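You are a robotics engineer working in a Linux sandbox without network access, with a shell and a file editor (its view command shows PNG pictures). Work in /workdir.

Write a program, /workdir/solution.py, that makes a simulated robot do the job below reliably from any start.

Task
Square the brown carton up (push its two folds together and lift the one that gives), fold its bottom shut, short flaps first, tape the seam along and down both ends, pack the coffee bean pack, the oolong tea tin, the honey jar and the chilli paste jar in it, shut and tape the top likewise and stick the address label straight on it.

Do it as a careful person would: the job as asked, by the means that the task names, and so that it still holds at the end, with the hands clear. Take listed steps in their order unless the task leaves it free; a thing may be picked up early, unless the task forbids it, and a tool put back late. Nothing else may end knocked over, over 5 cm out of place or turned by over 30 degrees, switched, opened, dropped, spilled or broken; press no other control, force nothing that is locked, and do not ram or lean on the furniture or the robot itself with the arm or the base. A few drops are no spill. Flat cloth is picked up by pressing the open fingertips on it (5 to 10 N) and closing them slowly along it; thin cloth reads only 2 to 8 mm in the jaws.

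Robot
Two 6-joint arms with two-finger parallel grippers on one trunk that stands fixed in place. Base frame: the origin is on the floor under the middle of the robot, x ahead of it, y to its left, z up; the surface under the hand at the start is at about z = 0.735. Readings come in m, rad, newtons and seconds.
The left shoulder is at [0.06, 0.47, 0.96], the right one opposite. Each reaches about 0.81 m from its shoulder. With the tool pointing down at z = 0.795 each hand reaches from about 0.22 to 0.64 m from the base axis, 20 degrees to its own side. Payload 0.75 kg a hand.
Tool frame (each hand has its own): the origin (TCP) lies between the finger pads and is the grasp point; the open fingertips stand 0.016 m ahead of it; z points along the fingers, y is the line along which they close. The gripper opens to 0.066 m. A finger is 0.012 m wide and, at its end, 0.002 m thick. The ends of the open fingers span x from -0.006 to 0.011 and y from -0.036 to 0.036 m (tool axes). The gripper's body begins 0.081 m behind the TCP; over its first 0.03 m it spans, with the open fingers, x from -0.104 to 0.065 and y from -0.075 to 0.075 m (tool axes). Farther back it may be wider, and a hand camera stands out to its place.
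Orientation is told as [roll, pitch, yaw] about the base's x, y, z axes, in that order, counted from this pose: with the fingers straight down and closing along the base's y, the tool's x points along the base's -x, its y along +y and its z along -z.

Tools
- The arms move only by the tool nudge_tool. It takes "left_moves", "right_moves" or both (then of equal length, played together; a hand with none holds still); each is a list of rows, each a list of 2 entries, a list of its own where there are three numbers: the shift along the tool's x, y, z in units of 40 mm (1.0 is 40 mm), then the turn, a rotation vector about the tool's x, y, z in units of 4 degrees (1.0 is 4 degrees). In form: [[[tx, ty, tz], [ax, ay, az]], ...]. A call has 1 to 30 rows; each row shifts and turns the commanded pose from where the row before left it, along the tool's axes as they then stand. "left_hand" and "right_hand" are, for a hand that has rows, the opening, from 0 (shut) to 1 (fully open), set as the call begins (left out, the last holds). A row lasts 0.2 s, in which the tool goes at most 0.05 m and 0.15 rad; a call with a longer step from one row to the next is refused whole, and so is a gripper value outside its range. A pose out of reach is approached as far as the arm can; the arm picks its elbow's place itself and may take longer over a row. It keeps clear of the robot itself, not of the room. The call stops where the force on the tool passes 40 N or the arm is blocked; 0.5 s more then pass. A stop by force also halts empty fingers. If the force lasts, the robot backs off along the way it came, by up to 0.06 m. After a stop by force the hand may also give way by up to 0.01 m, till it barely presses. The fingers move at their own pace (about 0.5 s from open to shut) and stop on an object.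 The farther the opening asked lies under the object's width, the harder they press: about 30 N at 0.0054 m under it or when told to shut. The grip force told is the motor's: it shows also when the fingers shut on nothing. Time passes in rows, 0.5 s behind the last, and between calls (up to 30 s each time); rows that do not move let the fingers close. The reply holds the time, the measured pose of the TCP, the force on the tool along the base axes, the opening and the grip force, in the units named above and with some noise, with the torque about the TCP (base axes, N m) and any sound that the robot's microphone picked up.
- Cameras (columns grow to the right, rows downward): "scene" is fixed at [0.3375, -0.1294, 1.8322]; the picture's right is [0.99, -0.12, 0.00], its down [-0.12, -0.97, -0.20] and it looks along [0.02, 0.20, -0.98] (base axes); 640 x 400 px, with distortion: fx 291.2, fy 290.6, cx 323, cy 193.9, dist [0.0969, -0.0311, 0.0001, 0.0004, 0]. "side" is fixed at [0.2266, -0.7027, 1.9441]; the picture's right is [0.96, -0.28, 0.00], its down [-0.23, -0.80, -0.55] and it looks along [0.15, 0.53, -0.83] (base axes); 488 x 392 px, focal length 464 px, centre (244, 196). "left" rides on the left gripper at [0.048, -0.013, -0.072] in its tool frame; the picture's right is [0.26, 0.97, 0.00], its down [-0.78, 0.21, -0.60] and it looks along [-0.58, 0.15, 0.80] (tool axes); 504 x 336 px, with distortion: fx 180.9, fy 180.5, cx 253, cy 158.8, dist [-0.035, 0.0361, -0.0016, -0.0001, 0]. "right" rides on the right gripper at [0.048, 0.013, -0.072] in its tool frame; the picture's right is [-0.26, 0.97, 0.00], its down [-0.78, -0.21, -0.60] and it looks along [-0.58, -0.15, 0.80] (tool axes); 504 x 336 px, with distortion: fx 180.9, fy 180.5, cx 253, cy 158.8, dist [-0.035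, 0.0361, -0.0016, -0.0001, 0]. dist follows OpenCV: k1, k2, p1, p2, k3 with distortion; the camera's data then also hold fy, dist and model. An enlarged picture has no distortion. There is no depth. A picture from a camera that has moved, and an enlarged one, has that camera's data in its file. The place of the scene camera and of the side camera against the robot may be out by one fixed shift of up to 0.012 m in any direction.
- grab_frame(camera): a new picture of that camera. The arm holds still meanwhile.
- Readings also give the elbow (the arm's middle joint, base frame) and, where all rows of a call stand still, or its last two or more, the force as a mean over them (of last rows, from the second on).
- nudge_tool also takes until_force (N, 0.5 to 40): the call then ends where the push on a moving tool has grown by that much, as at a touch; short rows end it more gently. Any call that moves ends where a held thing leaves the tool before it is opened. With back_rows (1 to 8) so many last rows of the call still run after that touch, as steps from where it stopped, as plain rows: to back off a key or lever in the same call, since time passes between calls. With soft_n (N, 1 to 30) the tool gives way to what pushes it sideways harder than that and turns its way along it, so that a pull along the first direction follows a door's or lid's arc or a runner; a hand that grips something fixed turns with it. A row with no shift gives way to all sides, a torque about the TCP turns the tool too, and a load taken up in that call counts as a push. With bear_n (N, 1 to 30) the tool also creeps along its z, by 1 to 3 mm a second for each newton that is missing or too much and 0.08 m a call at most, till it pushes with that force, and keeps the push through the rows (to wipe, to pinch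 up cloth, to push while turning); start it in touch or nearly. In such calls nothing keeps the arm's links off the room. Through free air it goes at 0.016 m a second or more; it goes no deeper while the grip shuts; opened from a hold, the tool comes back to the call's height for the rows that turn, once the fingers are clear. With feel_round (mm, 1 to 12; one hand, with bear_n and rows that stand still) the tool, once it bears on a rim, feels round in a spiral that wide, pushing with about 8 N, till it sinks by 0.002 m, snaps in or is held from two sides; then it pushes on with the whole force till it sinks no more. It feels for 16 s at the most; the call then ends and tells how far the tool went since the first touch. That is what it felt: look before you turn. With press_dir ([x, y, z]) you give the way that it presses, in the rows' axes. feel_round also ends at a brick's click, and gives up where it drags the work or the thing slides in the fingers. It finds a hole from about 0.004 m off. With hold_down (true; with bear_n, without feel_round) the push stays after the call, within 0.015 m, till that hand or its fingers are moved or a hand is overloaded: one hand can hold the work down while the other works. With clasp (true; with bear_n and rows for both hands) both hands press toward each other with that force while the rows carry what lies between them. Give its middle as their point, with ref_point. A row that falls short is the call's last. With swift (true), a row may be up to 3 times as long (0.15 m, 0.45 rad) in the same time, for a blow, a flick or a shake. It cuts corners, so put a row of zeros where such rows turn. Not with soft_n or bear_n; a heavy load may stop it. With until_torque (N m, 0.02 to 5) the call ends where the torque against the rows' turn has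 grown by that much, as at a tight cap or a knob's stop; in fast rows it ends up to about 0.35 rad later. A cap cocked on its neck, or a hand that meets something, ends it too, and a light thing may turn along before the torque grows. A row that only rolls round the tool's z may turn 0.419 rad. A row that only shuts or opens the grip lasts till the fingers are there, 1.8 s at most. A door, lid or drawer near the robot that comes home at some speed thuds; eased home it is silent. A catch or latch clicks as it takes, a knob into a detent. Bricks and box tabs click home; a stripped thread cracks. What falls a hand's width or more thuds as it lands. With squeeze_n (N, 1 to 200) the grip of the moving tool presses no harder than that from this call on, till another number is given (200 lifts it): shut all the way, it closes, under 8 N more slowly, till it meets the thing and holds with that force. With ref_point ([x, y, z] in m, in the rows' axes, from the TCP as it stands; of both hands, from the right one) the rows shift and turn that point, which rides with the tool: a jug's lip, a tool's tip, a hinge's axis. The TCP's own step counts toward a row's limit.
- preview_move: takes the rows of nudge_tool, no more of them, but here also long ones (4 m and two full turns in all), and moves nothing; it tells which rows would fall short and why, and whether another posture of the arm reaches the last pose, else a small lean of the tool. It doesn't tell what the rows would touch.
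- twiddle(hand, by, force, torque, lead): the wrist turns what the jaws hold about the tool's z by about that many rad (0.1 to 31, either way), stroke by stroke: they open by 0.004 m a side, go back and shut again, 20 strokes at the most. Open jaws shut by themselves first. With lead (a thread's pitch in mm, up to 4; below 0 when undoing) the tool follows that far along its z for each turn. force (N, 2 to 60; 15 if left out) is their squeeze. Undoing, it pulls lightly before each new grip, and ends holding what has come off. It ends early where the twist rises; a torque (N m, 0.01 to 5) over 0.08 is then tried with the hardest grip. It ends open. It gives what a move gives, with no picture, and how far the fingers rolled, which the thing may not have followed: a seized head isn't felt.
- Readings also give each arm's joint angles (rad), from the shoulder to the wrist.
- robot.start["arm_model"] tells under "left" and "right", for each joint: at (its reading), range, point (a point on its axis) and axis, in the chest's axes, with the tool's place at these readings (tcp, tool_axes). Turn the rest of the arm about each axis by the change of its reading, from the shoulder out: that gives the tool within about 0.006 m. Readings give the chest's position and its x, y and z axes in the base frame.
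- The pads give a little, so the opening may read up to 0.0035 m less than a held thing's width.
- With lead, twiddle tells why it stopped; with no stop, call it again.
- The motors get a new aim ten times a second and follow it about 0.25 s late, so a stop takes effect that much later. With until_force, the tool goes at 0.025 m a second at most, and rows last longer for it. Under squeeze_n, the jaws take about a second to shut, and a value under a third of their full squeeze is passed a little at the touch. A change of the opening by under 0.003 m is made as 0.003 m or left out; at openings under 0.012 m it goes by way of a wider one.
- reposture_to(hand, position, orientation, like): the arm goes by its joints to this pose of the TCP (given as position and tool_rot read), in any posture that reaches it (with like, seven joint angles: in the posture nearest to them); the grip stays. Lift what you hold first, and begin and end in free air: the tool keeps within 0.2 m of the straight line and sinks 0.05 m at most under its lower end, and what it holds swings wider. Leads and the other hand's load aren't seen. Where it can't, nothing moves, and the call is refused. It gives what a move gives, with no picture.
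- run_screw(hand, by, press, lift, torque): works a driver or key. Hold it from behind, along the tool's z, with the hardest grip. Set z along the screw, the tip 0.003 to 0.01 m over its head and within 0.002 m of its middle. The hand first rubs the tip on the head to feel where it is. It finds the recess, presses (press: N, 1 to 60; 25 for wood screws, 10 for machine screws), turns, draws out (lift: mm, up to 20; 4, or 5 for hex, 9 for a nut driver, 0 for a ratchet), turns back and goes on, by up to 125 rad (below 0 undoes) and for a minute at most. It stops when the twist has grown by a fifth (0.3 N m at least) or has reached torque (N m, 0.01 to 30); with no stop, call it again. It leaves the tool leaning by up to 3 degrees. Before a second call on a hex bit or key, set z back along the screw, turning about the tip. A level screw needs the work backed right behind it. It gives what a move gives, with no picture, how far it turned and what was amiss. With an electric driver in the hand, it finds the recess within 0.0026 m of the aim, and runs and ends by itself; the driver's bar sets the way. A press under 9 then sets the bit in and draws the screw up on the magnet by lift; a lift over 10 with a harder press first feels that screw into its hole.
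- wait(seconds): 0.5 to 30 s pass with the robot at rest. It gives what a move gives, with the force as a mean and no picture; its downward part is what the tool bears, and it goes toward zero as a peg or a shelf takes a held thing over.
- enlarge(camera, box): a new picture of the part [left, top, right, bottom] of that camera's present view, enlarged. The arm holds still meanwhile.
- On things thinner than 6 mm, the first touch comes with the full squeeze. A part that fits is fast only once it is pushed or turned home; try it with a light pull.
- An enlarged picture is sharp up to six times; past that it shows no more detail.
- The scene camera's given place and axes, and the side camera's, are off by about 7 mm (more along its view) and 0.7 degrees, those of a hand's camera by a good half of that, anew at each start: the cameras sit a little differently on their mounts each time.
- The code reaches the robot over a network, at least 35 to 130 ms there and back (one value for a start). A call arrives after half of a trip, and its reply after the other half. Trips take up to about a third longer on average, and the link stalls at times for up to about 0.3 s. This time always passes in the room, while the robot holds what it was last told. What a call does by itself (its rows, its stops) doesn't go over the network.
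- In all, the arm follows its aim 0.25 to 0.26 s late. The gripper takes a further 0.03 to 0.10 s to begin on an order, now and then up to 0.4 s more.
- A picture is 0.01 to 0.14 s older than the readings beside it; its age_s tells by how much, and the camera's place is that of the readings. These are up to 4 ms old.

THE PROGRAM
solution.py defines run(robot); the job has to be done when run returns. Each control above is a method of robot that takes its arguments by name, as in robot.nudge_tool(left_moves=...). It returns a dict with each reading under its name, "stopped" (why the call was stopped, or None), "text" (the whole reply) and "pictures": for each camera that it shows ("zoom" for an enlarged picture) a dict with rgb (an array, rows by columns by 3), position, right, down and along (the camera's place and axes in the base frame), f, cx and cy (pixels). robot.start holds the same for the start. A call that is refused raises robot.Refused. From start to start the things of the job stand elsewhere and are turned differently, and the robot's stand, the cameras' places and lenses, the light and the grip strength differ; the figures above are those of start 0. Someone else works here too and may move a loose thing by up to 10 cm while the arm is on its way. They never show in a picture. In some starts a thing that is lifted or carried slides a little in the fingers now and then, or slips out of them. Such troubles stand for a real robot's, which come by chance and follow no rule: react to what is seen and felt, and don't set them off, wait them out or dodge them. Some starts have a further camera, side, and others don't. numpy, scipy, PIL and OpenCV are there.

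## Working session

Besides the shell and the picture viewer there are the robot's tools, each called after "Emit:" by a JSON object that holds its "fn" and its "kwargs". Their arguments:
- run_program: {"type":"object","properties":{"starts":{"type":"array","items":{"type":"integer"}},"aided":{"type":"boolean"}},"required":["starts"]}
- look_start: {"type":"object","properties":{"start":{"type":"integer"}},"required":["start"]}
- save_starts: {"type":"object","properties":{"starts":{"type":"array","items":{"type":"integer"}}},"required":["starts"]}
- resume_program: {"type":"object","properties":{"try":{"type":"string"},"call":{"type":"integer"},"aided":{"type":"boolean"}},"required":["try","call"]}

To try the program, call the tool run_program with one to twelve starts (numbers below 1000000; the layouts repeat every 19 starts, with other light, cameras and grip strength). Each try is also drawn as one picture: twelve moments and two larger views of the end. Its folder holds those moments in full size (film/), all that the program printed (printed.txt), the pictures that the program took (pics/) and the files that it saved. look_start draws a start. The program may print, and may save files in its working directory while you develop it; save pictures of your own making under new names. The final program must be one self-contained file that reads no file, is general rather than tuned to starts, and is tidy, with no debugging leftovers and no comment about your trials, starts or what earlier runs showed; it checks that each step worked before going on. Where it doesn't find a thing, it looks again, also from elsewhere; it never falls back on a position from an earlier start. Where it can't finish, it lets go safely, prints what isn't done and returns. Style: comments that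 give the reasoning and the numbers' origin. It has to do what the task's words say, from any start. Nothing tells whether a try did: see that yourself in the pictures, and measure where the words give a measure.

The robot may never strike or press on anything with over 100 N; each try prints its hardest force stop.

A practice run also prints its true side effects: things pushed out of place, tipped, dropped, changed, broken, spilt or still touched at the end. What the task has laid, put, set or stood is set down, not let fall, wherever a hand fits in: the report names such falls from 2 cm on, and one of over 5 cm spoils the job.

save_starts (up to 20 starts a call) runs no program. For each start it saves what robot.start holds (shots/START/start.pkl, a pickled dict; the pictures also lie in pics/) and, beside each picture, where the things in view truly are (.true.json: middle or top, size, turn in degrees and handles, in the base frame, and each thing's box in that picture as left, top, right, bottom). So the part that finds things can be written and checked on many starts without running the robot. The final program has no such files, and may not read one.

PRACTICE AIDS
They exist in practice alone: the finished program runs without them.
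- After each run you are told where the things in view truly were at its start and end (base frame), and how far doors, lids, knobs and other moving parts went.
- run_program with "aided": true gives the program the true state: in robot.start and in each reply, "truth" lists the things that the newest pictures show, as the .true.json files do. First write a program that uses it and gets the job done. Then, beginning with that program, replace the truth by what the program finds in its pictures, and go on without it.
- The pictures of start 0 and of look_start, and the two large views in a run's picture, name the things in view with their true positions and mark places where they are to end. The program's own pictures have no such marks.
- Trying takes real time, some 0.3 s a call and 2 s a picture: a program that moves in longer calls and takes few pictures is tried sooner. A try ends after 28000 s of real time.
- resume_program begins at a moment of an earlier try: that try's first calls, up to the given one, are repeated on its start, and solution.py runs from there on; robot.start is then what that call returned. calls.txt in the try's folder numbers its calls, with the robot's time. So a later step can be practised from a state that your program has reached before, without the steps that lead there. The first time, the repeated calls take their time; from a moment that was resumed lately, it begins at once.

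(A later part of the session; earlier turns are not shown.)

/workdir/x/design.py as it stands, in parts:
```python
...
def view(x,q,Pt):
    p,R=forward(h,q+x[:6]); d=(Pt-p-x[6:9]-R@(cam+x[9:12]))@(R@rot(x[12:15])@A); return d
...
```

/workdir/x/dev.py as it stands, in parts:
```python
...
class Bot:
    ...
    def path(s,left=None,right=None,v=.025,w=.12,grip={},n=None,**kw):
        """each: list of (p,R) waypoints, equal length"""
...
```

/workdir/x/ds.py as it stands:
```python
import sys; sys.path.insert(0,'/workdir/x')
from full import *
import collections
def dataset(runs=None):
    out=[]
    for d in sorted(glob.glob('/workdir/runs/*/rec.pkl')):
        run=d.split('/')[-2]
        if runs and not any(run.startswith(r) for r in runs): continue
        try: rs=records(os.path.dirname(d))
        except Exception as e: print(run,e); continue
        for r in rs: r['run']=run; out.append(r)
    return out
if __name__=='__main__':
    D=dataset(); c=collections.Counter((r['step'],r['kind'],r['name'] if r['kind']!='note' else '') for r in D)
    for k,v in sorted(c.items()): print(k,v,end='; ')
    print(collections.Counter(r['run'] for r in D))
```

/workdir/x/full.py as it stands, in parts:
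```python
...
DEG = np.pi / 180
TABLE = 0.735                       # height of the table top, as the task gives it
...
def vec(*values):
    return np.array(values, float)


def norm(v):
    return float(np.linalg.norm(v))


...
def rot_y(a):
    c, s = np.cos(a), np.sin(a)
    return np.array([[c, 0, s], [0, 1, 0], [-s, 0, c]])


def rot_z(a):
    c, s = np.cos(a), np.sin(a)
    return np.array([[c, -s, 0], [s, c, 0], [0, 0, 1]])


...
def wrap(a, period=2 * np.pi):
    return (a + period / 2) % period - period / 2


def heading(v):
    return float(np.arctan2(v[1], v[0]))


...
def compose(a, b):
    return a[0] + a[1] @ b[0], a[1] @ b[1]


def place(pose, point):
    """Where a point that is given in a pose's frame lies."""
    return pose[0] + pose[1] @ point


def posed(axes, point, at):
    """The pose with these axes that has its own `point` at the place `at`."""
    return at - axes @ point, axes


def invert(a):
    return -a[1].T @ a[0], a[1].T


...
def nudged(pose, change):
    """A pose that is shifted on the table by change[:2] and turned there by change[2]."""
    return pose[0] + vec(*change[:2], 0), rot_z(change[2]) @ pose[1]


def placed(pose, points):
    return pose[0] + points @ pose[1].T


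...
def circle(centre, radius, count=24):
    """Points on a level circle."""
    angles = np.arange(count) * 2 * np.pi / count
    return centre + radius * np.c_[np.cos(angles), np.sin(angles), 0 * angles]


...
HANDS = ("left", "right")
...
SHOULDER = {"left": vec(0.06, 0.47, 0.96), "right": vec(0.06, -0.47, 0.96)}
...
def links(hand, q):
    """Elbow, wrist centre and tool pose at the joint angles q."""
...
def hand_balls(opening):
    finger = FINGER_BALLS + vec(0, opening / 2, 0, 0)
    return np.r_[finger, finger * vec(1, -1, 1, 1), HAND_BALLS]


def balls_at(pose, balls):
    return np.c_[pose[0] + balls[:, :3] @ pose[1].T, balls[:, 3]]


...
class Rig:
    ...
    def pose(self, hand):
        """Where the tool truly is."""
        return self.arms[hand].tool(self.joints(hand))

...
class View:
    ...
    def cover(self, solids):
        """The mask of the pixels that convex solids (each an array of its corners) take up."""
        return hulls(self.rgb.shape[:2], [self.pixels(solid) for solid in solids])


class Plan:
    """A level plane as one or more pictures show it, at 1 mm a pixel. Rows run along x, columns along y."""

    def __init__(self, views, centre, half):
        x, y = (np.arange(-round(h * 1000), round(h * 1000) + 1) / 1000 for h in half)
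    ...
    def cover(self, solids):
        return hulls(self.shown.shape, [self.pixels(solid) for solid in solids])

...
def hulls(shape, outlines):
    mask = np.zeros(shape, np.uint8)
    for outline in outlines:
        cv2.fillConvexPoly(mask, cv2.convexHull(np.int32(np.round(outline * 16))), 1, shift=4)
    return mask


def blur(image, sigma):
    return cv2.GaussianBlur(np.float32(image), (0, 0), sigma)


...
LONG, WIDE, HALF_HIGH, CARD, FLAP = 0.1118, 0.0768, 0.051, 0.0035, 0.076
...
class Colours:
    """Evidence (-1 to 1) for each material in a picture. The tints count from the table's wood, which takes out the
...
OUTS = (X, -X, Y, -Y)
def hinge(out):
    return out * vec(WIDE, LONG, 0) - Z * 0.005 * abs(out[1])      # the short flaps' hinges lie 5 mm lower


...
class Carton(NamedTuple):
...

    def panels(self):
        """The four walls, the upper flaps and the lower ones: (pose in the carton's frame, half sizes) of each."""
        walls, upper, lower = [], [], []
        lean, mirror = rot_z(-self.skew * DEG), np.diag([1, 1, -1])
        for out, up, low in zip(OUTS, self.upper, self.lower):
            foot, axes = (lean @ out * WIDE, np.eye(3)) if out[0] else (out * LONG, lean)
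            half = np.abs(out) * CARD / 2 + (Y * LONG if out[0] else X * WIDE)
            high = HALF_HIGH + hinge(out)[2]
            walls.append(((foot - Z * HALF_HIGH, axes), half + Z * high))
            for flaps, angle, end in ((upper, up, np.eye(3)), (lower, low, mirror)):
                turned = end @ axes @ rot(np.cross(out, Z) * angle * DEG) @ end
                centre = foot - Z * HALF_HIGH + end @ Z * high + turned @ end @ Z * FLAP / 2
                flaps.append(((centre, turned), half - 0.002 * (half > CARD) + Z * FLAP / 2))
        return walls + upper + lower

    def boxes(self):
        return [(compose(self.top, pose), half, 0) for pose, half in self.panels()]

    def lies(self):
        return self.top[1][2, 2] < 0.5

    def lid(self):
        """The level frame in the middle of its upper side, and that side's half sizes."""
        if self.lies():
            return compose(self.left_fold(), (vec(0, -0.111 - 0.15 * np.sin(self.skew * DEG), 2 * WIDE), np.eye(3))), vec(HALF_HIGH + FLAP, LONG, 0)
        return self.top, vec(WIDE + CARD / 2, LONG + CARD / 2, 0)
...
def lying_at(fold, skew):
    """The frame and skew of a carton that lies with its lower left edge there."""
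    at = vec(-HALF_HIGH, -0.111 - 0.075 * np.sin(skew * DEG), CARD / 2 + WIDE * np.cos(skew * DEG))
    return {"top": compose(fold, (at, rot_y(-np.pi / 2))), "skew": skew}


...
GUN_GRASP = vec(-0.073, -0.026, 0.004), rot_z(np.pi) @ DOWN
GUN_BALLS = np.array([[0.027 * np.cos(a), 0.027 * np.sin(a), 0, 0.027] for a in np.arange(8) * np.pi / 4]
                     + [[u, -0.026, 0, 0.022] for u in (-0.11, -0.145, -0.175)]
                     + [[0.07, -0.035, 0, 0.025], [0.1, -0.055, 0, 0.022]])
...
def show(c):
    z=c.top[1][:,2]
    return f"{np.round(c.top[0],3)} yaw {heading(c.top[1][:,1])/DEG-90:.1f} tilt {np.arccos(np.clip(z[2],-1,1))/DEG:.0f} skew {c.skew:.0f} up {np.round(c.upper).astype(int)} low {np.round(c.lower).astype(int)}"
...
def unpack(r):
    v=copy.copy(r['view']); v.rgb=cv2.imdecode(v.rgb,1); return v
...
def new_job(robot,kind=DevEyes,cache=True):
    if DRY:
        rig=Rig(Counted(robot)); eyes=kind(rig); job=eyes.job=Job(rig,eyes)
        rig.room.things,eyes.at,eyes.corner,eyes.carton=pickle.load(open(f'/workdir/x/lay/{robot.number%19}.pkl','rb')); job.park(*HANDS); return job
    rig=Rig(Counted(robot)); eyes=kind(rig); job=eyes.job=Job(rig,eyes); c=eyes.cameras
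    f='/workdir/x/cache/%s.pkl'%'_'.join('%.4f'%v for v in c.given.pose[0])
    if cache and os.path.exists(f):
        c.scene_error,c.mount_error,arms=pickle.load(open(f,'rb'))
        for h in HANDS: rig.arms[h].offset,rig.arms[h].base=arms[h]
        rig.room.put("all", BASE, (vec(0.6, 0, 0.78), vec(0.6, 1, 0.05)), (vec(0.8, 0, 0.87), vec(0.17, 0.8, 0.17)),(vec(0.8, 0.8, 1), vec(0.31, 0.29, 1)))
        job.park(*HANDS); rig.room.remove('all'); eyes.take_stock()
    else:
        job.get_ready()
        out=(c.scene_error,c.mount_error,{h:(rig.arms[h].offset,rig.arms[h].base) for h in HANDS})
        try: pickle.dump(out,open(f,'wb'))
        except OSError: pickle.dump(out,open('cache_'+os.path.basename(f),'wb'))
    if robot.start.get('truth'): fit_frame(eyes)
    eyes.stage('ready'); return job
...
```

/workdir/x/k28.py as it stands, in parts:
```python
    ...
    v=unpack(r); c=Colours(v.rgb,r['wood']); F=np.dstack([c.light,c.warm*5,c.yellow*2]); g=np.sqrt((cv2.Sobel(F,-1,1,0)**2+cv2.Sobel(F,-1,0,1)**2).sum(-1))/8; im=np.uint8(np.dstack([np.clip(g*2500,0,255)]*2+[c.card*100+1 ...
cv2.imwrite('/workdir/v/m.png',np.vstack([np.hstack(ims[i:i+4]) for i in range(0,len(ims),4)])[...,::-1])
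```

```bash
cd /workdir && cp -r src x/src_100 && python3 - <<'E'
s=open('src/c4_carton.py').read()
a=s.index("    def panels(self):"); b=s.index("    def boxes(self):")
s=s[:a]+'''    def panels(self):
        """The four walls, the upper flaps and the lower ones: (pose in the carton's frame, half sizes) of each.

        A panel's x is its normal, its z points away from the carton's middle. The creases lie on the inner faces."""
        walls, upper, lower = [], [], []
        lean = rot_z(-self.skew * DEG)
        for out, up, low in zip(OUTS, self.upper, self.lower):
            axes = (np.eye(3) if out[0] else lean) @ rot_z(heading(out))
            middle = (lean @ out * 0.075 if out[0] else out * 0.11) + axes[:, 0] * CARD / 2 - Z * HALF_HIGH
            length, high = (LONG if out[0] else WIDE) - CARD / 4, HALF_HIGH + hinge(out)[2]
            walls.append(((middle, axes), vec(CARD / 2, length, high)))
            for flaps, angle, sense in ((upper, up, 1), (lower, low, -1)):
                turned = axes * vec(1, sense, sense) @ rot_y(-angle * DEG)
                flaps.append(((middle + Z * sense * high + turned[:, 2] * FLAP / 2, turned), vec(CARD / 2, length - 0.002, FLAP / 2)))
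        return walls + upper + lower

    def changed(self, change):
        """The carton shifted by change[:2] (mm), and with change[2:] (degrees) added to heading, skew and upper flaps."""
        skew = self.skew + change[3]
        at, axes = nudged(compose(self.top, (-Z * HALF_HIGH, np.eye(3))), (change[0] / 1000, change[1] / 1000, change[2] * DEG))
        if self.lies():
            at[2] = TABLE + CARD + 0.075 * np.cos(skew * DEG)
        return Carton(posed(axes, -Z * HALF_HIGH, at), skew, tuple(self.upper + np.asarray(change[4:])), self.lower)

'''+s[b:]
s=s.replace("CARD / 2 + WIDE * np.cos(skew * DEG))","CARD + 0.075 * np.cos(skew * DEG))")
s+='''

class Tracker:
    """Fits the carton's edges to a picture. Its shaded walls have the wood's colour, but its edges always show."""

    WAYS = 8
    STEPS = np.linspace(-0.875, 0.875, 8)
    # Points on a panel, in its half sizes: along the hinge, the free edge and both sides, then over the face.
    MARKS = np.array([(0, y, z) for z in (-1, 1) for y in STEPS] + [(0, y, z) for y in (-1, 1) for z in STEPS]
                     + [(0, y, z) for y in STEPS for z in (-0.7, 0, 0.7)])

    def __init__(self, view, wood, hidden):
        self.view, seen = view, Colours(view.rgb, wood)
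        image = blur(np.dstack([seen.light, 4 * seen.warm, 1.5 * seen.yellow]), 1)
        slopes = [cv2.Sobel(image, -1, *order) / 8 for order in ((1, 0), (0, 1))]
        self.open = np.float32(1 - hidden)
        self.open[[0, -1]] = self.open[:, [0, -1]] = 0
        self.card, self.edges = blur(seen.card, 2) * self.open, []
        y, x = np.mgrid[-7:8, -7:8]
        for angle in np.arange(self.WAYS) * np.pi / self.WAYS:
            c, s = np.cos(angle), np.sin(angle)
            line = np.exp(-(x * c + y * s) ** 2 / 32 - (y * c - x * s) ** 2 / 0.5)
            across = cv2.filter2D(np.float32(c * slopes[1] - s * slopes[0]), -1, line / line.sum())
            strength = np.sqrt((across * across).sum(-1))
            self.edges.append(strength / (strength + 0.03))
        self.fine, self.coarse = (np.array([(edge - blur(edge, 8)) * self.open for edge in edges]) for edges in (
            self.edges, [blur(cv2.dilate(edge, np.ones((3, 3))), 1.5) for edge in self.edges]))

    def marks(self, carton):
        """The pixels of all panels' points."""
        return self.view.pixels(np.array([placed(pose, self.MARKS * half) for pose, half, _ in carton.boxes()]))

    def model(self, carton):
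        """For the points of all panels: their pixels, the layer of evidence that they count in, and their weights."""
        boxes, eye = carton.boxes(), self.view.pose[0]
        points = np.array([placed(pose, self.MARKS * half) for pose, half, _ in boxes])
        pixels, shown = self.view.pixels(points), points[..., 2] > TABLE - 0.003
        for (at, axes), half, _ in boxes:
            own, seer = (points - at) @ axes, (eye - at) @ axes
            crossing = own + (seer - own) * (own[..., :1] / (own[..., :1] - seer[0] + 1e-9))
            shown &= ~((own[..., 0] * np.sign(seer[0]) < -0.003) & (np.abs(crossing[..., 1:]) < half[1:] + 0.001).all(-1))
        sides = np.gradient(pixels[:, :32].reshape(12, 4, 8, 2), axis=2)
        lengths = np.linalg.norm(sides, axis=-1)
        # A hinge shows the more the farther its flap is bent, and it is the flap's to count. Two walls share a corner.
        lengths[:, 0] *= np.r_[np.zeros(4), np.minimum(np.abs(np.r_[carton.upper, carton.lower]) / 40, 1)][:, None]
        lengths[:4, 1:] *= vec(0, 0.5, 0.5)[:, None]
        ways = np.round(np.arctan2(sides[..., 1], sides[..., 0]) / np.pi * self.WAYS).astype(int) % self.WAYS
        # Card that faces upward has a colour of its own.
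        level = np.array([pose[1][2, 0] ** 2 * half[1] * half[2] * FACE for pose, half, _ in boxes])
        weights = np.c_[lengths.reshape(12, 32), np.repeat(level[:, None], 24, 1)] * shown
        return pixels, np.c_[ways.reshape(12, 32), np.full((12, 24), self.WAYS)], weights

    def scores(self, layers, pixels, ways, weights):
        layers = np.r_[layers, [self.card]]
        column, row = (np.clip(np.int32(pixels[..., i] + 0.5), 0, layers.shape[2 - i] - 1) for i in (0, 1))
        return layers[ways, row, column] * weights

    def linear(self, carton, layers, count):
        """A score for arrays of small changes to the first `count` of a carton's numbers."""
        pixels, ways, weights = self.model(carton)
        used = weights > 0
        slopes = np.array([(self.marks(carton.changed(change)) - pixels)[used] for change in np.eye(8)[:count]])
        return lambda changes: self.scores(layers, pixels[used] + np.tensordot(changes, slopes, 1), ways[used], weights[used]).sum(-1)

    def refined(self, carton, spread, layers):
        score = self.linear(carton, layers, len(spread))
        change, best = search_many(score, spread)
        return best, carton.changed(np.r_[change, np.zeros(8 - len(spread))])

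    def with_flaps(self, carton, within):
        """The carton with each upper flap at the angle that fits best, up to `within` degrees from its own."""
        changes = np.arange(-within, within + 1, 4)
        fits = np.array([self.scores(self.fine, *self.model(carton.changed(np.r_[0, 0, 0, 0, [change] * 4])))[4:8].sum(1) for change in changes])
        return carton.changed(np.r_[0, 0, 0, 0, changes[(fits - FLAP_PRIOR * np.abs(changes)[:, None]).argmax(0)]])

    def fit(self, guess, reach, turn, skews=(0,), flaps=0):
        """(quality, share in sight, carton): the best fit up to `reach` mm and `turn` degrees from the guess."""
        shifts = np.array(list(product(range(-reach, reach + 1, 4), repeat=2)))
        found = []
        for yaw, skew in product(range(-turn, turn + 1, 3), skews):
            carton = guess.changed(vec(0, 0, yaw, skew, 0, 0, 0, 0))
            scores = self.linear(carton, self.coarse, 2)(shifts)
            found.append((scores.max(), carton.changed(np.r_[shifts[scores.argmax()], np.zeros(6)])))
        fits = []
        for _, carton in sorted(found, key=lambda pair: -pair[0])[:3]:
            carton = self.refined(carton, (3, 3, 1.5, 3), self.coarse)[1]
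            if flaps:
                carton = self.with_flaps(carton, flaps)
            fits.append(self.refined(carton, (1.5, 1.5, 0.7, 1.5) + (2,) * 4 * bool(flaps), self.fine))
        carton = max(fits, key=lambda pair: pair[0])[1]
        pixels, ways, weights = (part[:, :32] for part in self.model(carton))
        in_sight = self.scores(np.array([self.open] * self.WAYS), pixels, ways, weights).sum()
        return self.scores(self.fine, pixels, ways, weights).sum() / max(in_sight, 1), in_sight / weights.sum(), carton


FACE, FLAP_PRIOR = 1500, 0.3


def search_many(scores, spread, rounds=7, count=200):
    draws = np.random.default_rng(0)
    mean, root = np.zeros(len(spread)), np.diag(spread)
    for _ in range(rounds):
        tried = mean + draws.standard_normal((count, len(spread))) @ root.T
        moved = tried[np.argsort(-scores(tried))[:count // 8]] - mean
        root = np.linalg.cholesky(0.7 * moved.T @ moved / len(moved) + 0.15 * root @ root.T)
        mean = mean + moved.mean(0)
    return mean, float(scores(mean))
'''
s=s.replace("""    MARKS = np.array([(0, y, z) for z in (-1, 1) for y in STEPS] + [(0, y, z) for y in (-1, 1) for z in STEPS]
                     + [(0, y, z) for y in STEPS for z in (-0.7, 0, 0.7)])""","""    MARKS = np.array([(0, y, z) for z, y in product((-1, 1), STEPS)] + [(0, y, z) for y, z in product((-1, 1), STEPS)]
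                     + [(0, y, z) for y, z in product(STEPS, (-0.7, 0, 0.7))])""")
open('src/c4_carton.py','w').write(s)
s=open('src/c1_view.py').read()
s=s.replace('''        return hulls(self.rgb.shape[:2], [self.pixels(solid) for solid in solids])
''','''        return hulls(self.rgb.shape[:2], [self.pixels(solid) for solid in solids])

    def behind(self, balls):
        """The mask of the pixels that balls take up."""
        rim = circle(0, 1, 12) @ self.pose[1].T
        return self.cover([ball[:3] + rim * ball[3] for ball in balls if self.pixels(ball[:3] + rim * ball[3]).min() > -999])
''')
open('src/c1_view.py','w').write(s)
E
./build.py - && cat > x/t1.py <<'E'
import sys; sys.path.insert(0,'/workdir/x')
from ds import *
import full
from multiprocessing import Pool
def arm_balls(r):
    out=[]
    for h in HANDS:
        elbow,wrist,tool=links(h,r['q'][h]); out+=list(balls_at(r['tools'][h],hand_balls(r['w'][h])))
        for a,b in((wrist,elbow),(elbow,SHOULDER[h])): out+=[[*(a+(b-a)*t),.045] for t in np.linspace(0,1,9)]
        if h=='right' and r['load']: out+=list(balls_at(compose(r['tools'][h],invert((GUN_GRASP[0],rot_y(-.5)@GUN_GRASP[1]))),GUN_BALLS))
    return np.array(out)+[0,0,0,.006]
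def level(c):
    yaw=heading(c.top[1][:,1])-np.pi/2
    return c._replace(top=(c.top[0],rot_z(yaw)@(np.eye(3) if c.top[1][2,2]>.7 else rot_y(-np.pi/2))))
def one(i):
    r=D[i]; v=unpack(r); t=time.time(); tr=Tracker(v,r['wood'],v.behind(arm_balls(r))); true=r['true']; g=r['guess']
    rng=np.random.default_rng(i); 
    if g.lies():
        g=level(true)._replace(upper=g.upper,lower=g.lower).changed(np.r_[rng.uniform(-20,20,2),rng.uniform(-6,6),np.clip(rng.uniform(-12,12),-99,88-true.skew),0,0,0,0]); q,share,c=tr.fit(g,32,9,(-12,-6,0,6,12))
    else:
        g=level(true)._replace(upper=g.upper,lower=g.lower,top=(vec(*true.top[0][:2],g.top[0][2]),level(true).top[1])).changed(np.r_[rng.uniform(-20,20,2),rng.uniform(-6,6),-true.skew,0,0,0,0]); q,share,c=tr.fit(g,32,9,(0,),24)
    mid=lambda c:place(c.top,-Z*HALF_HIGH)
    e=np.r_[(mid(c)-mid(true))[:2]*1000,wrap(heading(c.top[1][:,1])-heading(true.top[1][:,1]))/DEG,c.skew-true.skew,np.where(r['known'][0],np.subtract(c.upper,true.upper),0)]
    return i,q,share,e,time.time()-t,c
def draw(r,cs):
    v=unpack(r); im=v.rgb.copy(); tr=Tracker(v,r['wood'],v.behind(arm_balls(r))); im[tr.open==0]//=2
    for c,col in zip(cs,((0,255,0),(255,0,0))):
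        p,w,wt=tr.model(c)
        for x,y in p[:,:32][wt[:,:32]>0]: cv2.circle(im,(int(x*4),int(y*4)),6,col,-1,cv2.LINE_AA,2)
    cv2.putText(im,f"{r['run']} {r['step']} {r['n']}",(103,14),0,.5,(255,255,0),1); return cv2.resize(im,(640,400))[:,100:540]
def sheet(ims,n=4):
    ims=ims+[ims[0]*0]*(-len(ims)%n); cv2.imwrite('/workdir/v/m.png',np.vstack([np.hstack(ims[i:i+n]) for i in range(0,len(ims),n)])[...,::-1])
if __name__=='__main__':
    D=[r for r in dataset(sys.argv[1:]) if r['name']=='carton' and r['true'] and r['step'] and r['true'].skew<85 and r['true'].top[1][2,2]*r['guess'].top[1][2,2]+r['true'].top[1][2,0]*r['guess'].top[1][2,0]>.98]
    seen=set(); E=[]
    for r in D:
        k=(r['run'],r['step'],r['kind'],tuple(np.round(r['true'].top[0]*100)),tuple(np.round(r['tools']['right'][0]*10)))
        if k not in seen: seen.add(k); E.append(r)
    D=E[::int(os.environ.get('EV',1))]; cv2.setNumThreads(1)
    with Pool(2) as p: out=p.map(one,range(len(D)))
    pickle.dump(out,open('/tmp/t1.pkl','wb'))
    by=collections.defaultdict(list)
    for o in out: by[D[o[0]]['step']].append(o)
    np.set_printoptions(precision=1)
    for k,os_ in by.items():
        e=np.array([o[3] for o in os_]); print(k,len(e),'q %.2f min %.2f'%(np.median([o[1] for o in os_]),min(o[1] for o in os_)),'med',np.median(e[:,:4],0),'p80',np.percentile(np.abs(e),80,0),'max',np.abs(e).max(0)[:4],'t %.1f'%np.mean([o[4] for o in os_]))
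    bad=sorted(out,key=lambda o:-np.abs(o[3][:4]/[3,3,1.5,4]).max())[:8]
    for o in bad: print(D[o[0]]['run'],D[o[0]]['step'],D[o[0]]['n'],'q %.2f share %.2f'%o[1:3],o[3],'skew',round(D[o[0]]['true'].skew))
    sheet([draw(D[o[0]],(D[o[0]]['true'],o[5])) for o in bad])
E
time OMP_NUM_THREADS=1 python3 x/t1.py 100 099
```

```text
square 19 q 0.31 min 0.13 med [1.2 0.  0.1 2.4] p80 [1.6 1.8 0.3 3.4 0.  0.1 0.  0. ] max [ 2.   3.1  0.4 16.3] t 0.5
line1 22 q 0.33 min 0.29 med [ 0.7  0.3 -0.1  0.3] p80 [1.  4.  0.5 3.6 1.6 1.2 1.3 0. ] max [ 2.5 15.1  1.1 12.4] t 0.5
up1 21 q 0.33 min 0.29 med [0.9 0.4 0.1 0.9] p80 [1.2 2.1 0.3 1.6 0.  0.  0.  0. ] max [1.4 4.  0.8 2.7] t 0.5
carry1 22 q 0.24 min 0.20 med [ 0.4  1.  -0.2 -0. ] p80 [4.  1.7 1.  1.7 4.1 7.5 2.6 2.3] max [8.9 6.3 2.  2.6] t 0.5
short1 22 q 0.27 min 0.24 med [-0.7  0.3 -0.1 -0.3] p80 [2.9 1.4 0.4 1.1 2.5 2.4 2.5 4.3] max [4.1 2.4 0.6 1.7] t 0.5
long1 22 q 0.31 min 0.24 med [ 0.3  0.3 -0.1 -0.1] p80 [0.7 1.3 0.3 0.4 1.  2.7 1.8 1.6] max [1.9 2.3 0.5 0.6] t 0.5
tape1 40 q 0.25 min 0.19 med [-0.3 -0.4  0.5  0.2] p80 [ 1.5  1.7  0.7  1.3  6.7  5.6 18.6 21.3] max [2.9 3.9 1.7 2.3] t 0.5
lay 2 q 0.18 min 0.16 med [ 0.3 -0.5  0.1 -1. ] p80 [ 0.4  1.5  0.3  1.7  2.8  4.6 11.9  8. ] max [0.4 1.7 0.3 2.1] t 0.5
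up2 2 q 0.27 min 0.27 med [2.  2.4 0.5 3.5] p80 [2.1 4.7 0.6 4.9 1.  1.  0.  0. ] max [2.2 5.6 0.8 5.8] t 0.5
carry2 2 q 0.27 min 0.27 med [-0.9 -0.  -0.   0. ] p80 [1.  0.1 0.1 0.  1.3 1.  5.  1.3] max [1.1 0.1 0.1 0. ] t 0.5
splay 3 q 0.28 min 0.28 med [-0.7 -0.6 -0.  -0.2] p80 [0.8 0.6 0.2 0.2 1.2 1.1 0.8 0.8] max [0.8 0.7 0.2 0.3] t 0.5
coffee 1 q 0.31 min 0.31 med [0.8 0.4 0.  0.1] p80 [0.8 0.4 0.  0.1 0.8 2.2 0.2 0.7] max [0.8 0.4 0.  0.1] t 0.5
chilli 1 q 0.30 min 0.30 med [ 0.6  0.   0.1 -0.2] p80 [0.6 0.  0.1 0.2 1.8 2.1 1.2 0.2] max [0.6 0.  0.1 0.2] t 0.6
honey 1 q 0.29 min 0.29 med [ 1.2  0.5  0.  -0.1] p80 [1.2 0.5 0.  0.1 0.2 2.6 1.1 0.4] max [1.2 0.5 0.  0.1] t 0.6
oolong 1 q 0.29 min 0.29 med [ 0.6  0.7 -0.  -0.2] p80 [0.6 0.7 0.  0.2 0.9 2.1 1.3 0.9] max [0.6 0.7 0.  0.2] t 0.5
unsplay 2 q 0.27 min 0.27 med [-0.   0.4 -0.2 -0.2] p80 [ 0.4  0.5  0.5  0.5 18.9  1.7  1.1  0.7] max [0.4 0.6 0.6 0.6] t 0.5
short2 2 q 0.26 min 0.25 med [-0.5  0.2 -0.   0.1] p80 [0.6 0.4 0.  0.5 1.  1.4 0.3 0.2] max [0.6 0.4 0.1 0.5] t 0.5
long2 2 q 0.27 min 0.26 med [-0.8  0.1 -0.1 -0.3] p80 [0.8 0.2 0.2 0.3 1.2 1.  1.1 0.3] max [0.9 0.2 0.2 0.3] t 0.5
tape2 7 q 0.24 min 0.21 med [-0.6 -0.3  0.1 -0.4] p80 [ 0.9  0.5  0.7  1.1  1.2  5.9 10.4 17.9] max [1.  1.3 0.9 1.8] t 0.5
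100_start3 line1 119 q 0.32 share 0.70 [ -1.  -15.1  -0.1 -12.4  -1.6  -0.3  -1.3   0. ] skew 15
099_start3 line1 114 q 0.34 share 0.64 [ -0.7 -12.8  -0.2 -10.7  -1.   -0.3  -1.3   0. ] skew 13
099_start6 square 125 q 0.13 share 0.96 [ 2.  -1.9 -0.3 16.3  0.   0.   0.   0. ] skew 76
099_start16 carry1 133 q 0.20 share 0.63 [-8.9  4.   0.  -1.7 -3.5  1.7  0.8 -2.6] skew 3
100_start6 carry1 177 q 0.21 share 0.47 [  2.    6.3   0.1   2.6   4.  -11.5   0.1  -1.7] skew 0
100_start16 carry1 134 q 0.20 share 0.59 [ 6.   0.2 -2.   0.6  7.8 -0.3 -0.7  0.1] skew 1
100_start2 line1 143 q 0.32 share 0.71 [-0.8 -5.8  0.1 -3.5 -1.6 -0.1 -1.3  0.1] skew 15
100_start3 up2 357 q 0.27 share 0.90 [ 1.8  5.6  0.8  5.8  0.  -1.2  0.   0. ] skew -1
real	0m52.537s
user	1m37.704s
sys	0m2.197s
```

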